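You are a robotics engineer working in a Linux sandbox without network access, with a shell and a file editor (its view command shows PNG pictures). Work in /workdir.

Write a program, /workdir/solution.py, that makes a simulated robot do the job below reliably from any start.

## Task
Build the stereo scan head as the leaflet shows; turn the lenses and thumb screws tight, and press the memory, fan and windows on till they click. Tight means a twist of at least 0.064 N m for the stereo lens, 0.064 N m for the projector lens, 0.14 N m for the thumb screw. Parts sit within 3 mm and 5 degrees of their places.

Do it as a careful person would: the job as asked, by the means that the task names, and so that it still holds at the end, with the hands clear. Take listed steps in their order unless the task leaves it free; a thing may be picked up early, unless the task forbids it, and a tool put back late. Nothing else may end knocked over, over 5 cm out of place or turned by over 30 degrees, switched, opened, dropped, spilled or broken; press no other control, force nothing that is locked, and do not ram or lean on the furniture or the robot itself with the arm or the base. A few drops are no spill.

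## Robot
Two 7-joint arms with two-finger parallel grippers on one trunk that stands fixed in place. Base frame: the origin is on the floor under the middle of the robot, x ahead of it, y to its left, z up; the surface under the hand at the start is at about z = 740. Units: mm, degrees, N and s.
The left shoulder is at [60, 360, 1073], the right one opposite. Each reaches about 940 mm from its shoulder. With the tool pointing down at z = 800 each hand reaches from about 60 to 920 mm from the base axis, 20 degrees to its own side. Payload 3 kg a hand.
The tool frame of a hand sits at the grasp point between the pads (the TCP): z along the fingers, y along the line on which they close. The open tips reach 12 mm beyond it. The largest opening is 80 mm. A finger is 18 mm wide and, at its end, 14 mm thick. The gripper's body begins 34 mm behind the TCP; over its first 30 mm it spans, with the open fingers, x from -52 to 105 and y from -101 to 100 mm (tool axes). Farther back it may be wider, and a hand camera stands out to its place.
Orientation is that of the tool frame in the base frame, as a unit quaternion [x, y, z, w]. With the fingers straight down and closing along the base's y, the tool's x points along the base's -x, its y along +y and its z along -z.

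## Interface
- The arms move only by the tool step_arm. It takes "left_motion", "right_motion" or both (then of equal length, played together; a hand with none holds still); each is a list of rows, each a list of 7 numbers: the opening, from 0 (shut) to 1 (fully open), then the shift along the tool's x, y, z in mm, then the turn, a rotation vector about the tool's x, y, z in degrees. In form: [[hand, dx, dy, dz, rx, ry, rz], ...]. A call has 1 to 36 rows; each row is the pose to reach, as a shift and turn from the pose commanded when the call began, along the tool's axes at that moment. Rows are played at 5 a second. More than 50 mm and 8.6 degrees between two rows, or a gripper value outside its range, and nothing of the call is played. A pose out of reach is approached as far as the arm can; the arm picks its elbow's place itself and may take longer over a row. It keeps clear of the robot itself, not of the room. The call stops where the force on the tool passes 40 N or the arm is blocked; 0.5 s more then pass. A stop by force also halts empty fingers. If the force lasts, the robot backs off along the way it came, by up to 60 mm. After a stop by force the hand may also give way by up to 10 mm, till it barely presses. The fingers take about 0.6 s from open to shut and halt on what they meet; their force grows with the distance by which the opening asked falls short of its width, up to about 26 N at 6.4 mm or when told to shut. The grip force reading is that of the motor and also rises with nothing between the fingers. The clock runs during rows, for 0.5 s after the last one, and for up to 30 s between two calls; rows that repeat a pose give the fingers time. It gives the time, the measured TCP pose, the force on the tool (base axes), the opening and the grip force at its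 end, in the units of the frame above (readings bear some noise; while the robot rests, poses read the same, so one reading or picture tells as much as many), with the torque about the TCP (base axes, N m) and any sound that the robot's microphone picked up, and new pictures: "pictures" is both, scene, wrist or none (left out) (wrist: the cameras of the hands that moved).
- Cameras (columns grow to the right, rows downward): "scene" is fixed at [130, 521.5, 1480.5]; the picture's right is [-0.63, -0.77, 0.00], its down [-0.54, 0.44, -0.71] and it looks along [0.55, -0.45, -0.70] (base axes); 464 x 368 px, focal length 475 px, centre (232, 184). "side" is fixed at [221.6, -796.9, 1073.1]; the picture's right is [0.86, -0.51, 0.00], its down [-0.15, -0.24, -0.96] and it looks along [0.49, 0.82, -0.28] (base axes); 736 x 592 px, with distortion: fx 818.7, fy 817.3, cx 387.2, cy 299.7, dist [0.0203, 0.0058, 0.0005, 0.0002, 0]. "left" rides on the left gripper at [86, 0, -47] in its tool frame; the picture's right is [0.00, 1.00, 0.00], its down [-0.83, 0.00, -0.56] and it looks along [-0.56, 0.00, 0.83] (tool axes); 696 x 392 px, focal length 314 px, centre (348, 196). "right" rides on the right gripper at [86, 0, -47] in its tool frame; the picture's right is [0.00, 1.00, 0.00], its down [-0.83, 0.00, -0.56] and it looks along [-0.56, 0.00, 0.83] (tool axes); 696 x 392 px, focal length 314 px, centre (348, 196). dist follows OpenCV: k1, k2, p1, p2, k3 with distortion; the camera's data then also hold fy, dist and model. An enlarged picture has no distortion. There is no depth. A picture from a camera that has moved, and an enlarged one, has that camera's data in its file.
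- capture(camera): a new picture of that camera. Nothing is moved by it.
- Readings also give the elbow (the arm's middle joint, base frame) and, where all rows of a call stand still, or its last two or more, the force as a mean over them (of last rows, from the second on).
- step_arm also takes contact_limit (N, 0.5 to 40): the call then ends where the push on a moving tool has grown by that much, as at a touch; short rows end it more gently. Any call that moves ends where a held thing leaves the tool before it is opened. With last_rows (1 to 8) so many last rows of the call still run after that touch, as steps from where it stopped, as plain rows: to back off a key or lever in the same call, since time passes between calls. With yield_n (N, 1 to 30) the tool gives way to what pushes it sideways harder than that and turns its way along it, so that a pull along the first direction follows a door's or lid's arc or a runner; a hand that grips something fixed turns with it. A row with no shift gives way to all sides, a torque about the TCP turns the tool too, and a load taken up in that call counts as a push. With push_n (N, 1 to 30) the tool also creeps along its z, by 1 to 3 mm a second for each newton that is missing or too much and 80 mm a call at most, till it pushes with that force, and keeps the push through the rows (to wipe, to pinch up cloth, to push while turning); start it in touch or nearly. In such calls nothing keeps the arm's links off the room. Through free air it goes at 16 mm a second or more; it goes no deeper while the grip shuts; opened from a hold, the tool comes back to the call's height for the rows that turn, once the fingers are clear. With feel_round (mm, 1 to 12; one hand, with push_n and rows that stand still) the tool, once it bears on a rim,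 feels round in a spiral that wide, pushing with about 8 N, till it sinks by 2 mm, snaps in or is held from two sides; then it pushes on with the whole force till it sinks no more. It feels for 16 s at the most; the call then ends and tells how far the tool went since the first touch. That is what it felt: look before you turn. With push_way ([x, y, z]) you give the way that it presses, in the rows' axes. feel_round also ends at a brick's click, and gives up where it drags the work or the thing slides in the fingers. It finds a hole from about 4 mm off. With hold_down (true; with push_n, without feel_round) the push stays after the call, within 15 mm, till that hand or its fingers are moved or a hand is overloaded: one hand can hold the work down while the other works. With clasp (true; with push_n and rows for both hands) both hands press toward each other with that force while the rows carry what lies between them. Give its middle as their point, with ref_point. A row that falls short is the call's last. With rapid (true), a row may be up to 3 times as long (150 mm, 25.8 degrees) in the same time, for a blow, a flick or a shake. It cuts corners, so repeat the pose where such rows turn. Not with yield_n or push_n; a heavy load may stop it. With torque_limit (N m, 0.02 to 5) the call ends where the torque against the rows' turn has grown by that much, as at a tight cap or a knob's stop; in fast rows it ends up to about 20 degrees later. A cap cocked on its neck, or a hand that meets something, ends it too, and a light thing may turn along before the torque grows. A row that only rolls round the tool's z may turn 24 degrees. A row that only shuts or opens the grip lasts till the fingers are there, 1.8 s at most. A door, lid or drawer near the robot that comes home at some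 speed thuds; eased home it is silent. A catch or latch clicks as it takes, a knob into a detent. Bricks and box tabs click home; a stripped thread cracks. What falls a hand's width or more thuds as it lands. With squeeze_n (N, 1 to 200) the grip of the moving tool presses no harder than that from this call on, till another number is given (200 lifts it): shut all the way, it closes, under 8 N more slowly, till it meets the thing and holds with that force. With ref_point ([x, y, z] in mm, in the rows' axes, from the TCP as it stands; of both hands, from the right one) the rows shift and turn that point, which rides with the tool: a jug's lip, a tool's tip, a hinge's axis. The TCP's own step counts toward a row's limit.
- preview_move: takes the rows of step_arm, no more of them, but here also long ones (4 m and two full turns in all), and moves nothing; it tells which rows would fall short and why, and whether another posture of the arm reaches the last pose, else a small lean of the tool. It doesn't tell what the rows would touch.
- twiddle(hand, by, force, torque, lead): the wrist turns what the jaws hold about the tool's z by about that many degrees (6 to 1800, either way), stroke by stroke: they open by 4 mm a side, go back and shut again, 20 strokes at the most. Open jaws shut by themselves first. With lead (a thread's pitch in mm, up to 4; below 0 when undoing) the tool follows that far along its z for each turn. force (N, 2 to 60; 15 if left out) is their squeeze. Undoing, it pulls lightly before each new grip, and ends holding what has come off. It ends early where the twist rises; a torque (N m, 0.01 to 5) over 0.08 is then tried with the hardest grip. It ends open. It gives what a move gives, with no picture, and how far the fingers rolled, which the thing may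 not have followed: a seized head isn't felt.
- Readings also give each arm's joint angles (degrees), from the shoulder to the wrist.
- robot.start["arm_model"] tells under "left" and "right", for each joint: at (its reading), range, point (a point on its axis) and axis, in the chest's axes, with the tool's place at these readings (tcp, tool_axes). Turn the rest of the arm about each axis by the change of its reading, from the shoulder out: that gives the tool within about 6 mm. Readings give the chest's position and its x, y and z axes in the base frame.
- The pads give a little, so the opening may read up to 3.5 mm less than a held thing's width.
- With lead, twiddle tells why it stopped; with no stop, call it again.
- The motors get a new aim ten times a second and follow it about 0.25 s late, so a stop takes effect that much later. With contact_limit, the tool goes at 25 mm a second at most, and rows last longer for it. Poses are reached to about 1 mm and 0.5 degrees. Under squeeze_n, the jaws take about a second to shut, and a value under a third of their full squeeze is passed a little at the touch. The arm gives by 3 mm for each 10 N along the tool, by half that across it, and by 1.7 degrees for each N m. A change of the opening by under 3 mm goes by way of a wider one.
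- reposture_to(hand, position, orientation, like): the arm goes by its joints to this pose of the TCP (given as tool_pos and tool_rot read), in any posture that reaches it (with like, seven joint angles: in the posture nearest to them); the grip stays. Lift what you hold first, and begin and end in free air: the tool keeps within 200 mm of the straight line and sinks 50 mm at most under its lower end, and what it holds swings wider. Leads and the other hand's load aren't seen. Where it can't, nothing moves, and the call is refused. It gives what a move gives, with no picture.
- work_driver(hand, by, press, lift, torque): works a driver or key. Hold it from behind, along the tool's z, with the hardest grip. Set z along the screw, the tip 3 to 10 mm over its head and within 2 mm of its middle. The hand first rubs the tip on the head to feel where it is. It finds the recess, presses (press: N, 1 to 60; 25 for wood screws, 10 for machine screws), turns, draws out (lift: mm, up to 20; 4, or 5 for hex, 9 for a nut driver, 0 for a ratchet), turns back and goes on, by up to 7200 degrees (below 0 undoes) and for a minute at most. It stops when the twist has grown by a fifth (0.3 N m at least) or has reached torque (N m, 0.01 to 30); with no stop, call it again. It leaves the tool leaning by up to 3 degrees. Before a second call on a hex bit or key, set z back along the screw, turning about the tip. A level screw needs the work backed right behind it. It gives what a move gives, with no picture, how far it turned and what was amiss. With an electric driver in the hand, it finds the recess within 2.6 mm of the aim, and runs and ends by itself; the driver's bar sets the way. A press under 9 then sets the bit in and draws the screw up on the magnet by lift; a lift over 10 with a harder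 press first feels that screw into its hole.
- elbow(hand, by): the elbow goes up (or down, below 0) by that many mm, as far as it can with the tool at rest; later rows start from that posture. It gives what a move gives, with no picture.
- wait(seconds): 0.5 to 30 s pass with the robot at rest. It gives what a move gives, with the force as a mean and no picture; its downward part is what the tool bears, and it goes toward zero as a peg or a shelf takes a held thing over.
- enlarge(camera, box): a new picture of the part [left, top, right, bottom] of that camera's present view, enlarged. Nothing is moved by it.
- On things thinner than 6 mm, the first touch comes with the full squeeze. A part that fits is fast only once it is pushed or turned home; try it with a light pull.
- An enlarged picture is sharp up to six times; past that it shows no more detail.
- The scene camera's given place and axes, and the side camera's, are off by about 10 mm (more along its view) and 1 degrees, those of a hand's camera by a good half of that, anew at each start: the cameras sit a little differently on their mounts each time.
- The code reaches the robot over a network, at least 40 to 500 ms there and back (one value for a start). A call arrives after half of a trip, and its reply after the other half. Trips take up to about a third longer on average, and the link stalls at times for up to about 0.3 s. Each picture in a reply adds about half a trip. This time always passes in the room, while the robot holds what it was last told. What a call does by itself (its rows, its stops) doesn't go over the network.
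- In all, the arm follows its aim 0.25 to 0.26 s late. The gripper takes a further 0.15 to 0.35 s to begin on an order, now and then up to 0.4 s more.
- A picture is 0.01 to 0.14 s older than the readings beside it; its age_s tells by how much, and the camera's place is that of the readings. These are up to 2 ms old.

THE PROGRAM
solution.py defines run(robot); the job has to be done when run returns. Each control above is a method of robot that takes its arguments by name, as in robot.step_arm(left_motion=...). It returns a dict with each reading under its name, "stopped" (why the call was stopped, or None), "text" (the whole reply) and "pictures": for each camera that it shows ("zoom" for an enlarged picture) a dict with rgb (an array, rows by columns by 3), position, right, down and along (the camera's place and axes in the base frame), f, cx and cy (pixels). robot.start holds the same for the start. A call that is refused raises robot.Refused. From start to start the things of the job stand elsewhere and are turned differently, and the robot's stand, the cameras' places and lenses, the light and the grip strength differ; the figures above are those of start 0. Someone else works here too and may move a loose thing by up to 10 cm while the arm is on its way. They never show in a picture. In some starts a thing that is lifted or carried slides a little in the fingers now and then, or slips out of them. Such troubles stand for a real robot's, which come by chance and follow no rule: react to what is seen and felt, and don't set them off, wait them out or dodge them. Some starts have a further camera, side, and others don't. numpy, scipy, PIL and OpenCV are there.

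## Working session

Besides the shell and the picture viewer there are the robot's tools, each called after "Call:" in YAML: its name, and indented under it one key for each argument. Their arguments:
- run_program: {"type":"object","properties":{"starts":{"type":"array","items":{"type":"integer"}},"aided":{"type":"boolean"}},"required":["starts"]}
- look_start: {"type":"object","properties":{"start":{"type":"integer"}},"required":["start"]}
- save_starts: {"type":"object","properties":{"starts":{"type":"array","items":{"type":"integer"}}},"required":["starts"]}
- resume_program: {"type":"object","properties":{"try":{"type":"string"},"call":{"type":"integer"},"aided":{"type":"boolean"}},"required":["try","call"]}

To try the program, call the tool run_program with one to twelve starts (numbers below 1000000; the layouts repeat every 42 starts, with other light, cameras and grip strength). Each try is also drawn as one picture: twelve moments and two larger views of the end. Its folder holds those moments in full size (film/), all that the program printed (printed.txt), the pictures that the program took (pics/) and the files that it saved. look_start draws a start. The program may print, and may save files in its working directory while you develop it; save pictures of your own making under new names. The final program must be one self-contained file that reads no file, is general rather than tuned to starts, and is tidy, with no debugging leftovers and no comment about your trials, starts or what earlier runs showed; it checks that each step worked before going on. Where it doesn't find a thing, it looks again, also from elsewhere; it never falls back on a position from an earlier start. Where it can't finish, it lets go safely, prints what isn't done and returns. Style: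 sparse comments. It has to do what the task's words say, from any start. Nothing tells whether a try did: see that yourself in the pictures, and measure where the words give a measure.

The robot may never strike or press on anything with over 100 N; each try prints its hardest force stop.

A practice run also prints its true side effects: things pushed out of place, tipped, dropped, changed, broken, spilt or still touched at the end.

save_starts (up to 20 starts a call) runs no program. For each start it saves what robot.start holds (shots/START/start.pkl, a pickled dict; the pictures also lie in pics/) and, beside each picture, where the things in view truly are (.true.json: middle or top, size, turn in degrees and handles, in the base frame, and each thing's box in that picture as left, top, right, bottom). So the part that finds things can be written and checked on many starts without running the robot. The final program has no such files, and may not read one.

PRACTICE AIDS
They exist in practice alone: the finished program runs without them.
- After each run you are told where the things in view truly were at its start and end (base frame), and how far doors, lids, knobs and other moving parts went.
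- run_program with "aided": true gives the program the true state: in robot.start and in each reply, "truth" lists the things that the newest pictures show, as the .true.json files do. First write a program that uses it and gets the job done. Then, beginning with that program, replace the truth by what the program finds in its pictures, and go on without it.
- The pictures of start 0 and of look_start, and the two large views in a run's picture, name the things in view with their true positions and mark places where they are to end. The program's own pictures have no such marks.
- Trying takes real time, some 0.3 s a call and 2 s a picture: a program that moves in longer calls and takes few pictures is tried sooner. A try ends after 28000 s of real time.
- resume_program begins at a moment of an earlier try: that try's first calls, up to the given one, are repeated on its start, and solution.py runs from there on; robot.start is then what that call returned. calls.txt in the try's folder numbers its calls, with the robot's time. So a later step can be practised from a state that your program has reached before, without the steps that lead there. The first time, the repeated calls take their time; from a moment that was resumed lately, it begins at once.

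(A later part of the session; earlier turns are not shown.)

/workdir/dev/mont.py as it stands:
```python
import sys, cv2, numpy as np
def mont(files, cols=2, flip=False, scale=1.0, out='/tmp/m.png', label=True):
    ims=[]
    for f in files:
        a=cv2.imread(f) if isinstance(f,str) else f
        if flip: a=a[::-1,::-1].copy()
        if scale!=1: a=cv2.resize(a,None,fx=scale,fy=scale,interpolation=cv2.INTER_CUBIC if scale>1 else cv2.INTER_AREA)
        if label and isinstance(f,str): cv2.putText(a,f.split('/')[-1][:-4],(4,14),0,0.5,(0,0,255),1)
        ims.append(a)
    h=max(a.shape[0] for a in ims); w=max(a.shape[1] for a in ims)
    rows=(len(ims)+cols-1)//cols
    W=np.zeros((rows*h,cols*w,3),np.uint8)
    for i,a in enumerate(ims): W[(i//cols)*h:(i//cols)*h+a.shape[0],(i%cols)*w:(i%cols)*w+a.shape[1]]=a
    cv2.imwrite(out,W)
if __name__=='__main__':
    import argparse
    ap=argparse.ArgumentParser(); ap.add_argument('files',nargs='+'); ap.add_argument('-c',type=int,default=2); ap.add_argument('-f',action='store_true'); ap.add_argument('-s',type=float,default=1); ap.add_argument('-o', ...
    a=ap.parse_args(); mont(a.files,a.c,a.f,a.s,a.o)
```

```bash
cd /workdir && sed -n 1,380p src/f_job.py
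```

```text
# ---------------------------------------------------------------- the job

Step = collections.namedtuple('Step', 'name kind base u entry rest seat click twist')

# A part goes on its base at u along it. Its foot enters at the level `entry`, comes to `rest` under a light
# push and ends at `seat`, clicked home or turned tight.
STEPS = [Step(*s) for s in (
    ('board', BOARD, 'chassis', -62, 31, 25, 25, False, 0),
    ('heat sink', SINK, 'board', -13, 11, 3.1, 3.1, False, 0),
    ('memory', MEMORY, 'board', 22, 9.3, 6.8, 1.6, True, 0),
    ('fan', FAN, 'heat sink', 0, 20, 17, 16, True, 0),
    ('projector', PROJECTOR, 'chassis', 18, 23, 16, 16, False, 0),
    ('left camera', CAMERA, 'chassis', -125, 23, 16, 16, False, 0),
    ('right camera', CAMERA, 'chassis', 125, 23, 16, 16, False, 0),
    ('slide', SLIDE, 'projector', 0, 30, 23.5, 23.5, False, 0),
    ('projector lens', BEAM_LENS, 'projector', 0, 39, 26.4, 24, False, 0.064),
    ('left lens', LENS, 'left camera', 0, 33, 30.2, 28, False, 0.064),
    ('right lens', LENS, 'right camera', 0, 33, 30.2, 28, False, 0.064),
    ('cartridge', CARTRIDGE, 'chassis', 89, 26, 16, 16, False, 0),
    ('texture camera', TEXTURE, 'chassis', 58, 23, 16, 16, False, 0),
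    ('cover', COVER, 'chassis', 0, 28, 16, 16, False, 0),
    ('left screw', SCREW, 'cover', -170, 73, 67, 61, False, 0.14),
    ('right screw', SCREW, 'cover', 170, 73, 67, 61, False, 0.14),
    ('left red window', RED, 'cover', -125, 73, 69.3, 68, True, 0),
    ('white window', WHITE, 'cover', 18, 73, 69.3, 68, True, 0),
    ('green window', GREEN, 'cover', 58, 73, 69.3, 68, True, 0),
    ('right red window', RED, 'cover', 125, 73, 69.3, 68, True, 0))]

# Kind, how many, and the side on which they are laid out (0: either).
KIT = ((COVER, 1, 0),
       (FULL_RACK, 1, 1), (BOARD, 1, 1), (SINK, 1, 1), (FAN, 1, 1), (RED, 2, 1), (GREEN, 1, 1), (WHITE, 1, 1),
       (PROJECTOR, 1, -1), (CAMERA, 2, -1), (TEXTURE, 1, -1), (CARTRIDGE, 1, -1), (SLIDE, 1, -1), (LENS, 2, -1),
       (BEAM_LENS, 1, -1))

# The left hand's place, yaw and pitch for the first pictures; the right hand mirrors them.
SURVEY = ((540, 270, 1000, 0, 0), (690, 350, 970, -90, 0), (690, 110, 915, -90, -10), (620, 70, 915, 0, 15),
          (690, 110, 915, 75, 0), (680, 150, 930, 75, -28), (740, 200, 940, 0, 0), (650, 110, 1000, 0, 25))

# Places over which to look for a thing that is missing.
STATIONS = np.array([(x, k * y, TABLE + 15)
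                     for x, y in ((600, 140), (600, 400), (820, 130), (800, 400), (620, 620)) for k in (1, -1)])

PAD_PLANE = turn([90, 0, 0])
LEAD = 0.9  # of the threads, per turn


class Bench:
    """Where things are, and moving the hands among them."""

    def __init__(self, robot):
        self.arms = [Arm(robot, 'left'), Arm(robot, 'right')]
        self.things, self.named, self.astray = [], {}, False
        self.leaflet = self.cover_spot = self.target = None

    def obstacles(self, *left_out):
        return Obstacles([t for t in self.things if t not in left_out], self.leaflet)

    def blockers(self, near, subjects):
        return [(t.T, t.kind.solids) for t in self.things
                if t not in subjects and distance(t.T, near) < t.kind.radius + 150]

    def loose(self, kind):
        return [t for t in self.things if t.kind is kind and t not in self.named.values()]

    def vacant(self, T):
        return 460 < T[0, 3] < 960 and not any(t.covers(T[:3, 3]) for t in self.things)

    def park(self, arm):
        home = hand_pose((480, 430 * arm.sign, 1030), 0)
        if np.linalg.norm(arm.aim[:3, 3] - home[:3, 3]) > 20:
            arm.move(arm.lifted(arm.aim, 900), home, speed=48)
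        if arm.wound():
            arm.unwind()

    def make_way(self, arm):
        for other in self.arms:
            if other is not arm or arm.wound():
                self.park(other)

    def ways_round(self, arm, goal, cover):
        """Low paths onto the cover from its front: what falls close behind it is beyond the fingers' reach."""
        (u, v, _), (to, _, _) = (apply(inv(cover.T), H[:3, 3]) for H in (arm.aim, goal))
        turning, vias = arm.between(arm.aim, goal, 10), []
        for along, H in ((math.copysign(250, u), turning[len(turning) // 2]), (to, goal)):
            x, y, _ = apply(cover.T, [along, -80, 0])
            vias.append(pose(max(x, 550) - H[0, 3], y - H[1, 3], TABLE - H[2, 3]) @ H)
        corner, front = vias if v > -60 else (raised(arm.aim, TABLE - arm.aim[2, 3]), vias[1])
        for lane in np.arange(goal[2, 3] - 87, goal[2, 3], 12):
            for level in np.arange(max(lane, arm.aim[2, 3]), goal[2, 3] + 10, 15):
                legs = (arm.aim, level), (corner, level), (corner, lane), (front, lane), (front, goal[2, 3] + 5)
                path = [arm.lifted(*leg) for leg in (*legs, (goal, goal[2, 3] + 5))]
                if all(arm.reaches(H) for H in path[1:-1]):
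                    yield path

    def ways_across(self, arm, goal):
        """Paths to over the goal, the lowest first. A load is rather taken round a thing than high over it."""
        cover = self.named.get('cover')
        if arm.held and cover and cover.covers((goal @ arm.hold)[:3, 3]) and not cover.covers(arm.held.middle):
            yield from self.ways_round(arm, goal, cover)
        lowest = max(arm.aim[2, 3], goal[2, 3])
        for level in np.arange(lowest, max(lowest, 960) + 1, 10):
            start, end = (arm.lifted(T, level) for T in (arm.aim, goal))
            yield start, end
            if arm.held and distance(start, end) > 100:
                path, aside = arm.between(start, end, 10), np.cross(unit((end - start)[:3, 3]), [0, 0, 1])
                detours = (pose(*by * aside) @ path[int(t * len(path))]
                           for by in (40, -40, 80, -80) for t in (0.5, 0.75))
                yield from ((start, via, end) for via in detours if via[0, 3] > 560 and arm.reaches(via))
        yield start, end

    def travel(self, arm, goal, opening=None):
        """Up, across and down, just high enough to clear everything, even if the load should sag."""
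        points = hand_skin(round(max(arm.width, opening or 0)))
        if arm.held:
            points = np.r_[points, apply(inv(arm.at) @ raised(arm.held.T, -20), arm.held.kind.skin)]
        obstacles = self.obstacles(arm.held)
        for _ in range(2):
            for path in self.ways_across(arm, goal):
                swept = [apply(T, points) for A, B in zip(path, path[1:]) for T in arm.between(A, B, 10)]
                if obstacles.clearance(np.array(swept)).min() > 14:
                    break
            if arm.move((path[0], 25), *path[1:], (goal, 20), speed=22 if arm.held else 40, opening=opening):
                return
            self.park(arm)
        raise Trouble('the way is blocked')

    def look(self, arm, target=None, radius=0.0, subjects=()):
        view = arm.look(target, radius)
        view.blockers += self.blockers(arm.at, subjects)
        return view

    def look_at(self, arm, thing, margin=18):
        return self.look(arm, thing.middle, thing.kind.radius + margin, [thing])

    def vantage(self, arm, thing, wish):
        """The wished pose of the hand, or else one from which the neighbours hide less of the thing."""
        points, blockers, obstacles = apply(thing.T, thing.kind.skin), self.blockers(thing.T, [thing]), self.obstacles()
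        above = [hand_pose(thing.middle + [0, 0, 110], yaw_of(wish @ DOWN) + yaw) @ pose(-x)
                 for yaw in range(0, 360, 45) for x in (20, 50)]
        poses = [wish] + [H for H, cost in zip(above, stance_cost(arm, above, 80, obstacles)) if cost < 2]
        return max(poses, key=lambda H: min(0.75, unhidden(points, apply(H, CAMERA_AT), blockers).mean()))

    def viewpoints(self, point, span, pitches):
        """An arm and three poses from which its camera, `span` away, sees the point from different sides."""
        arm, obstacles = self.arms[int(point[1] < 0)], self.obstacles()
        for tried in (pitches, (5, 20, 35)):
            poses = [hand_pose(point, yaw, pitch) @ pose(*-(CAMERA_AT + span * CAMERA_WAY))
                     for yaw in range(0, 360, 30) for pitch in tried]
            costs = stance_cost(arm, poses, 80, obstacles) + awkward(arm, poses)
            poses = [H for H, cost in zip(poses, costs) if cost < 2.5]
            if len(poses) > 3:
                break
        ball, blockers = point + patch([-8, 8], [-8, 8], [0, 8]), self.blockers(pose(*point), ())
        worth = np.array([0.1 + unhidden(ball, apply(H, CAMERA_AT), blockers).mean() - abs(arm.wrist_turn(H)) / 2000
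                          for H in poses])
        ways, chosen = np.array([H[:3, :3] @ CAMERA_WAY for H in poses]), []
        for _ in range(min(3, len(poses))):
            chosen.append(worth.argmax())
            worth = worth * np.minimum(np.linalg.norm(ways - ways[chosen[-1]], axis=1), 0.9)
        return arm, sorted((poses[i] for i in chosen), key=arm.wrist_turn, reverse=bool(arm.wrist_turn(arm.at) > 0))

    def look_round(self, point, radius=None, span=260):
        """Three views of the point: close ones, `radius` wide, or else wide ones from above."""
        arm, poses = self.viewpoints(point, *((170, (-20, 0, 20)) if radius else (span, (-20, -5))))
        self.make_way(arm)
        views = []
        for H in poses:
            self.travel(arm, H, opening=80)
            views.append(self.look(arm, point if radius else None, radius))
        return views

    def survey(self):
        views = {}
        for arm in self.arms:
            self.park(arm)
        for arm in self.arms:
            s = arm.sign
            views[s] = []
            for x, y, z, yaw, pitch in SURVEY:
                arm.move(hand_pose((x, y * s, z), yaw * s, pitch))
                views[s].append(arm.look())
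            self.park(arm)
            found = find(CHASSIS, views[s][:1], TABLE) or find(CHASSIS, views[s], TABLE)
            if not found:
                raise Trouble('the chassis is nowhere to be seen')
            chassis = calibrate(views[s][:-1], found[0][1])
        self.named['chassis'] = Thing(CHASSIS, chassis)
        self.things.append(self.named['chassis'])
        self.leaflet = find_leaflet([views[1][-1], views[-1][-1]])
        for kind, count, side in KIT:
            seen = [views[side][i] for i in (0, 1, 6)] if side else views[-1][:-1]
            for score, T in find(kind, seen, TABLE, lambda T: self.vacant(T) and T[1, 3] * side >= 0)[:count]:
                if score > 0.38:
                    self.enter(kind, T)
        for kind, count, side in KIT:
            for _ in range(count - len(self.loose(RACK if kind is FULL_RACK else kind))):
                self.seek(kind, pose(650 if side else 840, 250 * side, TABLE, -90))

    def enter(self, kind, T):
        if kind is FULL_RACK:
            self.things += [Thing(RACK, T), Thing(MEMORY, T @ pose(z=18))]
            self.things += [Thing(SCREW, T @ pose(u, 0, 6.2)) for u in (-36, -76)]
        else:
            self.things.append(Thing(kind, T))

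    def close_look(self, kind, point, last):
        """The pose of the thing, if it lies near the point. What shows at the pictures' edge is looked at again."""
        for _ in range(2):
            views = self.look_round(point, kind.radius + kind.height / 2 + 14)
            if len(views) < 2:
                return None
            middle = (places(kind, views, self.things, self.leaflet, point, 24, 2) or [(0, point)])[0][1]
            guess = pose(*point - Thing(kind, last).middle) @ last
            T = Sighting(kind, views, middle, self.obstacles()).recognise(guess)
            middle = middle if T is None else Thing(kind, T).middle
            if np.linalg.norm(middle - point) < (12 if T is None else 20):
                break
            point = middle
        return T

    def examine(self, kind, point, last):
        """Looks closely at the point, and enters the thing if it is there. Tells whether it was."""
        T = self.close_look(kind, point, last)
        if T is None:
            return False
        thing = Thing(kind, settled(kind, T, self.things))
        if any(np.linalg.norm(t.middle - thing.middle) < 1.2 * kind.radius for t in self.things if t.kind is kind):
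            return False
        if thing.stands and kind.period:
            thing.T = thing.T @ pose(yaw=kind.period * round(yaw_of(inv(thing.T) @ last) / kind.period))
        elif abs(thing.T[2, 2]) > 0.9999 and not kind.period:
            thing.T = thing.T @ pose(yaw=yaw_of(inv(thing.T) @ self.named['chassis'].T))
        self.things.append(thing)
        return True

    def spot_large(self, kind, views, last):
        """Enters the cover or the full rack if the wide views show it. Tells whether they do."""
        for score, T in find(kind, views, TABLE, self.vacant, 90)[:1]:
            note('   spot', kind.name, score, T[:3, 3])
            if score > 0.5:
                self.enter(kind, T)
                return True
        if kind is FULL_RACK:
            return False
        T = Sighting(kind, views, last[:3, 3], self.obstacles()).follow(raised(last, -40), 90, 40)
        if T is not None:
            self.enter(kind, settled(kind, T, self.things))
        return T is not None

    def seek(self, kind, last):
        """Looks for a thing round its last pose, then all over the table."""
        near, tried = Thing(kind, last).middle, []
        for centre in [np.array([*near[:2], TABLE + 15])] + sorted(STATIONS, key=lambda s: np.linalg.norm(s - near)):
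            views = self.look_round(centre, span=330 if kind is COVER else 260)
            if not views:
                continue
            if kind in (COVER, FULL_RACK):
                if self.spot_large(kind, views, last):
                    return
                continue
            for _, point in places(kind, views, self.things, self.leaflet, centre, 240, 6):
                note('   place', kind.name, _, point)
                if all(np.linalg.norm(point - p) > 20 for p in tried):
                    tried.append(point)
                    if self.examine(kind, point, last):
                        return
        raise Trouble(f'the {kind.name} is nowhere to be seen')

    def follow_rack(self):
        """Finds the rack anew, and with it what stands in it. Tells whether it had moved."""
        rack, = self.loose(RACK)
        load = [t for t in self.things if t is rack or t.kind in RACKED and tilt_of(t.T) < 1 and rack.covers(t.middle)]
        self.things = [t for t in self.things if t not in load]
        views = self.look_round(rack.middle)
        self.things += load
        starts = (search(RACK.model, rack.T @ pose(yaw=yaw), views, 120, 4.0) for yaw in range(-40, 41, 5))
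        T, score = max((settle(RACK, T, views, 5, 5) for T in starts), key=lambda found: found[1])
        note('   rack', score, T[:3, 3], yaw_of(T), rack.T[:3, 3], yaw_of(rack.T))
        shift = T @ inv(rack.T)
        if score < 0.45 or distance(T, rack.T) < 4 and abs(yaw_of(shift)) < 4:
            return False
        for thing in load:
            thing.T = shift @ thing.T
        return True

    def relocate(self):
        """Finds the chassis anew, and with it all that is on it."""
        arm, chassis = self.arms[1], self.named['chassis']
        body = self.named.get('cover', chassis)
        self.make_way(arm)
        views = []
        for u in (-90, 90):
            self.travel(arm, hand_pose(apply(chassis.T, [u, -30, 185]), yaw_of(chassis.T) + 90), opening=80)
            views.append(self.look(arm, subjects=[body]))
            views[-1].blockers += self.blockers(body.T, [body])
        T, score = settle(body.kind, body.T, views, 6, 2)
        if score < 0.45:
            views = self.look_round(body.middle, span=330)
            for view in views:
                view.blockers = view.blockers[:1]
            score, T = max([(score + 0.03, T)] + find(body.kind, views, body.T[2, 3]), key=lambda found: found[0])
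        if score < 0.35:
            raise Trouble('the chassis is nowhere to be seen')
        note('relocate', score, (inv(body.T) @ T)[:2, 3], yaw_of(inv(body.T) @ T))
        self.shift_build(T @ inv(body.T))
        self.astray = False

    def shift_build(self, shift):
        for thing in self.named.values():
            thing.T = shift @ thing.T


class Job(Bench):
    def choose(self, thing, start, goal):
        obstacles = self.obstacles(thing)
        return cheapest(plan(arm, thing.kind, start, goal, obstacles) for arm in self.arms)

    def free_spot(self, thing):
        if thing.kind is COVER:
            return self.cover_spot
        others = np.concatenate([apply(t.T, t.kind.skin) for t in self.things if t is not thing])[:, :2]
        spots = patch(np.arange(520, 640, 10), np.arange(-150, 151, 15), [TABLE])
        room = np.linalg.norm(spots[:, None, :2] - others, axis=-1).min(1)
        return pose(*spots[(np.minimum(room, 125) - 0.05 * np.abs(spots[:, 1])).argmax()])

    def draw_near(self, cover, goal):
        """A plan that draws the cover over the table to within upright reach."""
        obstacles, middle = self.obstacles(cover), grasp_pose(COVER, 0, 55, 0)
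        way = cheapest(plan_stretch(arm, cover.T, obstacles) for arm in self.arms)
        spots = [pose(-dx, dy) @ cover.T for dx in range(0, 121, 10) for dy in range(-160, 161, 20)]
        spots.sort(key=lambda T: 0.05 * distance(T, cover.T)
                   - min(15, max(a.spare_reach(T @ middle) for a in self.arms)))
        for T in spots if way.arm else ():
            swept = np.array([apply(raised(cover.T + t * (T - cover.T), 18), COVER.skin)
                              for t in np.linspace(0.2, 1, 9)])
            if (way.arm.reaches(T @ way.grasp, 12) and (obstacles.clearance(swept) > np.linspace(5, 17, 9)).all()
                    and stance_cost(way.arm, [T @ way.grasp], 76, obstacles) < 5
                    and self.choose(cover, T, goal).cost < 6):
                return way._replace(goal=T)
        return NO_PLAN

    def route_upright(self, thing, goal):
        """A plan that takes the thing to its goal, or else to a place on the table from which that is easier."""
        direct = self.choose(thing, thing.T, goal)
        if thing.kind in RACKED or direct.arm and tilt_of(direct.grasp) > 179:
            return direct
        if thing.kind is COVER:
            if direct.cost < 3:
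                return direct
            return cheapest([self.draw_near(thing, goal), direct._replace(cost=direct.cost + 20)])
        best, total = direct, direct.cost - 2.5
        for yaw in {yaw_of(goal), yaw_of(thing.T)} if thing.kind.period else (0,):
            spot = self.free_spot(thing) @ pose(yaw=yaw)
            onward = self.choose(thing, spot, goal).cost
            first = self.choose(thing, thing.T, spot) if onward < total else NO_PLAN
            if first.arm and onward + first.cost / 4 < total:
                best, total = first, onward + first.cost / 4
        return best

    def route(self, thing, goal):
        """The next move: this thing, or else a neighbour that is in the way, and its plan."""
        way = self.route_upright(thing, goal) if thing.stands else NO_PLAN
        if not way.arm:
            way = rescue(thing.kind, thing.T, self.arms, goal, self.free_spot(thing), self.obstacles(thing))
        if way.arm:
            return thing, way
        near = [t for t in self.things if t.stands and t.kind.grip and t.kind not in (*RACKED, COVER)
                and t is not thing and t not in self.named.values()]
        for other in sorted(near, key=lambda t: distance(t.T, thing.T))[:3]:
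            way = self.choose(other, other.T, self.free_spot(other) @ pose(yaw=yaw_of(other.T)))
            if way.arm and distance(other.T, thing.T) < 130:
                return other, way
        raise Trouble(f'there is no way to grip the {thing.kind.name}')

    def approach(self, thing, way):
        """Goes over the thing and looks. Tells whether it lies as the plan took it to."""
        arm, kind, before = way.arm, thing.kind, thing.T
        self.make_way(arm)
        over, opening = backed(thing.T @ way.grasp, 45), min(80, way.width + 2 * way.margin)
        stands = [self.vantage(arm, thing, over)]
```

```bash
cd /workdir && sed -n 380,740p src/f_job.py; cat src/g_run.py
```

```text
        stands = [self.vantage(arm, thing, over)]
        if kind is MEMORY and thing.stands:
            stands.insert(0, raised(over, 15) @ pose(y=50 * np.sign(over[:2, 1] @ (arm.shoulder - thing.middle)[:2])))
        views = []
        for H in stands:
            self.travel(arm, H, opening)
            views.append(self.look_at(arm, thing))
        if thing.stands:
            T, score = settle(kind, thing.T, views, *((10, 3) if kind is COVER else (5, 8)))
            thing.T = along_stripes(kind, T, views[-1])
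        else:
            T = fit(LIKENESS[kind].model, thing.T, views)
            note('   still there', LIKENESS[kind].score(T, views), distance(T, thing.T))
            score = LIKENESS[kind].score(T, views) - 0.15 if distance(T, thing.T) < 4 else 0
        if score < 0.45:
            thing.T = before
            raise Missing(f'the {kind.name} is not where it was')
        if distance(before, thing.T) > 3 or abs(wrap(yaw_of(thing.T) - yaw_of(before))) > 5:
            return False
        if H is not over:
            self.travel(arm, over)
        return True

    def shut_on(self, thing, way, goal):
        arm = way.arm
        arm.grip(0)
        if not max(0 if way.loose else way.width - 4, 0.25 * way.width, 1.2) < arm.width < way.width + 3:
            raise Lost(f'the {thing.kind.name} is not gripped')
        dx, _, dz = (inv(goal) @ arm.at)[:3, 3]
        arm.take(thing, inv(way.grasp @ pose(dx, 0, dz)))

    def close_on(self, thing, way):
        arm, goal = way.arm, thing.T @ way.grasp
        thin = apply(thing.T, thing.kind.skin)[:, 2].max() - apply(goal, hand_skin(0))[:, 2].min() < 4
        stop = raised(goal, 2 * thin)
        whole = arm.move((backed(stop, 22), 10), (stop, 5), contact_limit=8)
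        if not whole and np.linalg.norm((arm.at - stop)[:3, 3]) > 2.5:
            raise Lost(f'the fingers met something at the {thing.kind.name}')
        if not arm.reply['stopped']:
            arm.home_in(stop, 0.5)
        if thin:
            arm.press(1.5, 9)
        self.shut_on(thing, way, goal)

    def note_hold(self, arm):
        """Keeps how the camera sees the held thing, so as to tell later whether it has slid."""
        thing = arm.held
        view, free = self.look_at(arm, thing, 30), np.array([2, 2, 0.3, 0.02, 0.02, 0.05])
        T = fit(thing.kind.model, thing.T, [view], free, arm.at @ pose(z=5) @ PAD_PLANE)
        arm.seen = inv(arm.at) @ T if support(thing.kind.model, T, [view])[1] > 0.15 else None
        note('   in hand', support(thing.kind.model, T, [view])[0])

    def drag(self, thing, way):
        arm, shift = way.arm, way.goal @ inv(thing.T)
        self.close_on(thing, way)
        start = raised(arm.aim, 1.5)
        arm.move((start, 2), (shift @ start, 8), contact_limit=12)
        self.release(arm)

    def check_hold(self, arm):
        """Looks whether the held thing has slid down in the fingers, and allows for it. Tells by how much."""
        if arm.seen is None:
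            return 0.0
        thing = arm.held
        view, model, T = self.look_at(arm, thing, 30), thing.kind.model, arm.at @ arm.seen
        drop = max(np.arange(0, 24, 0.7), key=lambda d: support(model, raised(T, -d), [view])[0] - 0.08 * (d > 1.5))
        now = fit(model, raised(T, -drop), [view], np.array([0.05, 0.05, 3, 1e-4, 1e-4, 1e-4]), reaches=(1.0, 0.7))
        drop, score = T[2, 3] - now[2, 3], support(model, now, [view])[0]
        note('   SLID' if drop > 0.9 else '   sag', drop, score)
        if drop > 0.9:
            arm.slid(drop)
        return drop if score > 0.45 else np.inf

    def release(self, arm):
        """Sets the held thing down on what is just below it."""
        thing = arm.held
        arm.press(3, 10)
        arm.press(1, 4)
        arm.let_go(5)
        thing.T = upright(thing.T, TABLE) if tilt_of(thing.T) < 25 else thing.T
        arm.move((backed(arm.aim, 35), 10))

    def put_down(self, arm, goal):
        thing = arm.held
        self.travel(arm, raised(goal, 30) @ inv(arm.hold))
        self.check_hold(arm)
        arm.move((raised(goal, 4) @ inv(arm.hold), 5), contact_limit=4)
        self.release(arm)
        if tilt_of(goal) > 1 or thing.kind in RACKED:
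            self.find_anew(thing)

    def lay_aside(self, arm):
        thing = arm.held
        spot, way = self.free_spot(thing), Plan(0, arm, inv(arm.hold), width=arm.width)
        hanging, goal = DOWN @ arm.hold, thing.stood
        options = (set_down(thing.kind, way, T, spot, self.obstacles(thing))
                   for T in (np.eye(4), lying_flat(thing.kind, hanging)))
        if goal is None:
            goal = next((w.goal for w in options if w.arm), resting(thing.kind, hanging, spot))
        self.put_down(arm, goal)

    def find_anew(self, thing):
        self.things.remove(thing)
        if thing.kind is COVER or not self.examine(thing.kind, thing.middle, thing.T):
            self.seek(thing.kind, thing.T)

    def hand_over(self, thing, way):
        """The other hand takes the held thing from its top."""
        giver, other, taker = way.arm, way.handover, way.handover.arm
        self.travel(giver, way.goal @ inv(giver.hold))
        views, aside = [self.look_at(giver, thing, 25)], pose(y=70 * taker.sign)
        try:
            far, near = (thing.T @ other.grasp @ pose(z=-back) for back in (80, 40))
            self.travel(taker, aside @ far, other.width + 2 * other.margin)
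            for H in (far, near):
                taker.move((H, 15), contact_limit=6)
                views.append(self.look_at(taker, thing, 25))
                views[-1].blockers.append((giver.at, hand_solids(giver.width)))
            T = Sighting(thing.kind, views, thing.middle, self.obstacles(thing)).follow(thing.T, 14, 12)
            if T is None:
                raise Regrip(f'the {thing.kind.name} is not to be seen in the fingers')
            note('   seen in hand', (inv(thing.T) @ T)[:3, 3], rotvec_of(inv(thing.T) @ T))
            giver.take(thing, inv(giver.at) @ T)
            goal = T @ other.grasp
            if hands_apart(way._replace(grasp=inv(giver.hold)), other) < -0.5:
                raise Regrip(f'the {thing.kind.name} has slid in the fingers')
            if not taker.move((goal @ pose(z=-25), 8), (goal, 4), contact_limit=4):
                raise Regrip('the hands have met')
            taker.home_in(goal, 0.5)
            self.shut_on(thing, other, goal)
        except Trouble as reason:
            taker.let_go()
            self.withdraw(taker)
            raise Regrip(reason)
        giver.let_go()
        self.withdraw(giver)
        self.note_hold(taker)

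    def withdraw(self, arm):
        back = arm.aim @ pose(z=-70)
        arm.move((back, 10), (pose(y=70 * arm.sign) @ back, 25))
        self.park(arm)

    def sight(self, arm, step, spin):
        """From over the place, with the part in hand: the place at its base's foot, as the picture shows it."""
        thing, base = arm.held, self.named[step.base]
        offset = pose(step.u, 0, 0, spin)
        hover = raised(base.T @ offset, 110 if thing.kind is COVER else step.entry + 35)
        self.travel(arm, hover @ inv(arm.hold))
        if self.check_hold(arm) > 6 and thing.kind not in RACKED:
            raise Regrip(f'the {step.name} has slid in the fingers')
        if thing.kind is COVER:
            return base.T @ offset
        view = self.look(arm, apply(base.T @ offset, [0, 0, step.entry]), thing.kind.radius + 30, [base])
        model, free = base.kind.model, FLAT * [1, 1, 1, 1, 1, 1e-4 if base.kind.radius > 100 else 1]
        T, shifted = (fit(model, start, [view], free) for start in (base.T, search(model, base.T, [view], 3)))
        if support(model, shifted, [view])[0] > support(model, T, [view])[0] + 0.08:
            T = shifted
        score = support(model, T, [view])[0]
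        if score < 0.55 or self.astray:
            T, score = max((T, score + 0.05), settle(base.kind, base.T, [view], 10, 3), key=lambda found: found[1])
            note('   wide sight', score, (inv(base.T) @ T)[:2, 3], yaw_of(inv(base.T) @ T))
        if score < 0.42:
            self.astray = True
            raise Regrip(f'the {base.kind.name} is not where it was')
        if distance(T, base.T) > 3:
            self.astray = True
            self.shift_build(T @ inv(base.T))
        if step.kind is SLIDE:
            T = T @ pose(yaw=wrap(yaw_of(inv(T) @ self.named['chassis'].T), 180))
        return T @ offset

    def lower_in(self, arm, step, place, spiral):
        """Lets the held part down into its place, feeling for it if need be. Tells whether it went in."""
        def is_in():
            x, y, z = (inv(place) @ arm.held.T)[:3, 3]
            note('   level', np.array([x, y, z - step.rest]), rotvec_of(inv(place) @ arm.held.T))
            return z < step.rest + 1.1 and math.hypot(x, y) < 3.5
        above = raised(place, step.entry + 3) @ inv(arm.hold)
        if arm.move((above, 8), contact_limit=6):
            arm.home_in(above)
        arm.clicked = False
        arm.press(4, int(step.entry - step.rest) + 9, yield_n=1.5)
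        if is_in() or self.check_hold(arm) > 0.9 and is_in():
            return True
        arm.press(5, 18, rock=min(2.5, 90 / arm.held.kind.radius), yield_n=1.5)
        if is_in() or not spiral:
            return is_in()
        self.astray = True
        arm.press(6, 4, feel_round=spiral)
        return is_in() or self.check_hold(arm) > 0.9 and is_in()

    def click(self, arm):
        for force in (8, 14, 20, 26):
            if not arm.clicked:
                arm.press(force, 6)
        if not arm.clicked:
            arm.press(1, 5)
        return arm.clicked

    def run_down(self, arm, start, step):
        """Turns the part, stroke by stroke, till its twist has risen at the thread's end. Tells whether it has."""
        due, rolled, width = (step.rest - step.seat) / LEAD * 360, 0, arm.width
        for _ in range(round(2 * due / STROKE) + 4):
            # A weak grip may slip on the head before it reaches the higher torque.
            risen = arm.twiddle(STROKE, 250 * step.twist, 0.2 if rolled < due + 600 else 0.16, LEAD) > 1.1 * step.twist
            rolled += arm.reply['fingers rolled']
            if arm.width < width / 2:
                raise Lost(f'the {step.name} is not in its thread')
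            if arm.width < width + 4:
                arm.let_go(5)
            if risen and rolled < 0.6 * due:
                arm.move(start @ pose(yaw=STROKE))
                arm.twiddle(-STROKE, 250 * step.twist, 0.3, -LEAD)
                rolled, risen = rolled - STROKE, False
            arm.move(start)
            arm.home_in(start, 0.9)
            if risen:
                return True
        return False

    def tighten(self, thing, step, goal):
        """Turns the part, which stands in its thread, till it is tight. Tells whether it is."""
        depth, obstacles = step.rest - step.seat, self.obstacles(thing)
        tips = thing.kind.grip[1] - 0.75 * depth
        way = cheapest(plan_strokes(arm, thing.kind, thing.T, tips, obstacles) for arm in self.arms)
        if not way.arm:
            raise Trouble(f'the {step.name} is out of reach')
        note('   strokes', way.arm.side, way.cost, yaw_of(way.grasp @ DOWN))
        if not self.approach(thing, way):
            return False
        arm, start = way.arm, thing.T @ way.grasp
        self.close_on(thing, way)
        tight = self.run_down(arm, start, step)
        if tight and thing.kind is SCREW:
            arm.play([start] * 5 + arm.between(start, start @ pose(yaw=STROKE), 10), 0)
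            arm.let_go(5)
        arm.move((raised(arm.aim, 20), 8), (raised(arm.aim, 45), 15))
        if not tight:
            raise Trouble(f'the {step.name} does not get tight')
        thing.T = upright(thing.T, goal[2, 3] - depth)
        self.astray |= not self.is_home(arm, thing, goal)
        return True

    def is_home(self, arm, thing, place):
        """Looks whether the part, let go, sits in its place."""
        view = self.look_at(arm, thing)
        if support(thing.kind.model, thing.T, [view])[1] < 0.15:
            self.travel(arm, self.vantage(arm, thing, arm.aim))
            view = self.look_at(arm, thing)
        thing.T = along_stripes(thing.kind, fit(thing.kind.model, thing.T, [view]), view)
        off = 0 if not thing.kind.period else abs(wrap(yaw_of(inv(place) @ thing.T), thing.kind.period))
        note('   left', (inv(place) @ thing.T)[:2, 3], off, support(thing.kind.model, thing.T, [view])[0])
        shown = support(thing.kind.model, thing.T, [view])[0] > 0.45
        return shown and distance(place, thing.T) < 3 and off < (2 if thing.kind is SLIDE else 4.5)

    def leave(self, arm, step, place):
        """Lets go of the part in its place. Tells whether the step is done."""
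        thing = arm.held
        arm.press(1, 5)
        arm.let_go()
        thing.T = upright(thing.T, place[2, 3] + (step.rest if step.twist else step.seat))
        arm.move((raised(arm.aim, 20), 8), (raised(arm.aim, 45), 15))
        return not step.twist and (self.is_home(arm, thing, place) or step.click)

    def insert(self, arm, step, spin):
        """Puts the held part in. Tells whether the step is done."""
        for spiral in (0,) if step.kind is COVER else (0, 2, 4):
            place = self.sight(arm, step, spin)
            if self.lower_in(arm, step, place, spiral) and (not step.click or self.click(arm)):
                return self.leave(arm, step, place)
            arm.lift(15)
        raise Regrip(f'the {step.name} does not go in')

    def carry(self, thing, way, step, goal):
        """Carries out the plan. Tells whether that has finished the step."""
        home = thing.kind is step.kind and np.linalg.norm(((way.handover or way).goal - goal)[:3, 3]) < 1
        if thing.stands and thing.T[2, 3] < TABLE + 1 and thing.kind not in RACKED:
            thing.stood = thing.T
            self.cover_spot = thing.T if thing.kind is COVER else self.cover_spot
            if thing.kind is COVER and not home and abs(way.grasp[0, 3]) + 200 * abs(way.grasp[2, 1]) > 20:
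                self.drag(thing, way)
                return False
        self.close_on(thing, way)
        self.note_hold(way.arm)
        try:
            way.arm.lift(25)
        except Stuck:
            if not (home and step.click and distance(thing.T, goal) < 3):
                raise
            way.arm.press(20, 6)
            return self.leave(way.arm, step, raised(goal, -step.rest))
        try:
            if way.handover:
                self.hand_over(thing, way)
                way = way.handover
            if home:
                return self.insert(way.arm, step, yaw_of(inv(goal) @ way.goal))
            self.put_down(way.arm, way.goal)
        except Regrip as reason:
            note('REGRIP', reason)
            print(f'Gripping anew, because {reason}.')
            self.lay_aside(way.arm)
        return False

    def advance(self, thing, step, goal):
        """Makes the next move for the step. Tells whether that has finished it."""
        self.target = thing
        if step.twist and tilt_of(thing.T) < 10 and distance(thing.T, goal) < 5 and thing.T[2, 3] < goal[2, 3] + 4:
            thing.T = upright(thing.T, goal[2, 3])
            return self.tighten(thing, step, goal)
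        self.target, way = self.route(thing, goal)
        note(step.name, '/', self.target.kind.name, 'handover' if way.handover else 'final' if distance(way.goal, goal) < 1 else 'relay', way.arm.side, way.cost, way.grasp[:3, 3], lean_and_yaw(self.target.T @ way.grasp), way.margin, way.width, way.loose)
        return self.approach(self.target, way) and self.carry(self.target, way, step, goal)

    def recover(self, thing, reason, goal):
        """Draws the hands back and finds the thing that has got away. It may have dropped into its place."""
        for arm in self.arms:
            if arm.at[2, 3] < 1000:
                arm.let_go(4)
                arm.move((backed(arm.aim, 40), 10))
        if isinstance(reason, Missing) and thing.kind in RACKED and self.follow_rack():
            return
        kind, last = thing.kind, thing.T
        self.things.remove(thing)
        if kind is COVER or distance(last, goal) > 25 or not self.examine(kind, Thing(kind, goal).middle, last):
            self.seek(kind, last)

    def fit_part(self, step):
        def rank(thing):
            far = thing.stands * distance(thing.T, goal)
            return self.choose(thing, thing.T, goal).cost if thing.kind is SCREW and far > 5 else far

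        self.astray |= step.kind is COVER
        for _ in range(16):
            if self.astray:
                self.relocate()
            goal = self.named[step.base].T @ pose(step.u, 0, step.rest)
            thing = min(self.loose(step.kind), key=rank)
            try:
                if self.advance(thing, step, goal):
                    self.named[step.name] = thing
                    return
            except Lost as reason:
                note('LOST', reason)
                print(f'Looking again, because {reason}.')
                self.recover(self.target, reason, goal)
        raise Trouble(f'the {step.name} does not get into its place')

    def finish(self):
        """Sets down whatever is held, and draws both hands clear."""
        for arm in self.arms:
            with contextlib.suppress(Trouble, arm.robot.Refused):
                if arm.held:
                    self.lay_aside(arm)
            with contextlib.suppress(Trouble, arm.robot.Refused):
                self.park(arm)


def run(robot):
    job = Job(robot)
    try:
        job.survey()
        for step in STEPS:
            job.fit_part(step)
        print('The scan head is built.')
    except Exception as reason:
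        undone = [step.name for step in STEPS if step.name not in job.named]
        print(f'Stopped, because {reason}. Not done:', ', '.join(undone))
    job.finish()
```

```bash
cd /workdir && cat dev/ed.py && cat /tmp/cov.py; echo ------; cat /tmp/cov2.py; cat dev/offline.py
```

```text
def sub(path, a, b, n=1):
    path = '/workdir/' + path
    s = open(path).read(); assert s.count(a) == n, (path, a[:80], s.count(a)); open(path, 'w').write(s.replace(a, b))
def cut(path, start, end, new=''):
    """Replaces from `start` up to (not including) `end`."""
    path = '/workdir/' + path
    s = open(path).read(); assert s.count(start) == 1, (path, start, s.count(start))
    i = s.index(start); j = s.index(end, i + 1) if end else len(s)
    open(path, 'w').write(s[:i] + new + s[j:])
exec(open('/workdir/dev/offline.py').read())
import time
for ck in sys.argv[1:]:
    job = load_job(ck); cover, = job.loose(COVER); t0 = time.time()
    try:
        t, way = job.route(cover, job.named['chassis'].T @ pose(0, 0, 16))
        print(ck, tilt_of(cover.T), way.arm.side, way.cost, way.grasp[:3, 3], lean_and_yaw(cover.T @ way.grasp), way.goal[:3, 3], tilt_of(way.goal), time.time() - t0)
    except Trouble as e: print(ck, e)
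------
exec(open('/workdir/dev/offline.py').read())
job = load_job(sys.argv[1]); cover, = job.loose(COVER); obstacles = job.obstacles(cover)
ways = list(pinches(COVER, cover.T)); print(len(ways), job.cover_spot[:3, 3], cover.stood[:3, 3])
for w in ways[:12]: print(w.cost, w.grasp[:3, 3], lean_and_yaw(cover.T @ w.grasp))
for arm in job.arms:
    for w in pickups(arm, cover.T, ways, obstacles)[:6]: print(arm.side, w.cost, w.grasp[:3, 3], set_down(COVER, w, np.eye(4), job.cover_spot, obstacles).cost, arm.spare_reach(job.cover_spot @ w.grasp))
import glob, json, pickle, types, sys
exec(''.join(open(f).read() for f in sorted(glob.glob('/workdir/src/*.py'))))
np.set_printoptions(precision=2, suppress=True, linewidth=200)
note = print
KINDS = {n: x for n, x in list(globals().items()) if isinstance(x, Kind)}
def load_job(path, start=0):
    S = pickle.load(open(path, 'rb'))
    job = Job(types.SimpleNamespace(start=pickle.load(open('/workdir/shots/%d/start.pkl' % start, 'rb'))))
    for n, d in S['things']:
        t = Thing(KINDS[n], d['T']); vars(t).update(d); job.things.append(t)
    job.named = {k: job.things[i] for k, i in S['named'].items()}
    for a, d in zip(job.arms, S['arms']): vars(a).update(d)
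    vars(job).update(S['other'])
    return job
def load_view(path):
    picture, mount, blockers, fits = pickle.load(open(path, 'rb'))
    v = View(picture, mount, blockers); v.fits = fits
    return v
def draw(v, items, scale=1):
    im = cv2.resize(v.rgb.astype(np.uint8)[:, :, ::-1], None, fx=scale, fy=scale, interpolation=cv2.INTER_CUBIC)
    for model, T in items:
        for p in Edges(model, T, v).uv:
            cv2.circle(im, tuple(int(x) for x in np.round(((p + 0.5) * scale - 0.5) * 16)), 14, (255, 0, 255), -1, cv2.LINE_AA, 4)
    return im
sys.path.insert(0, '/workdir/dev')
from mont import mont
```

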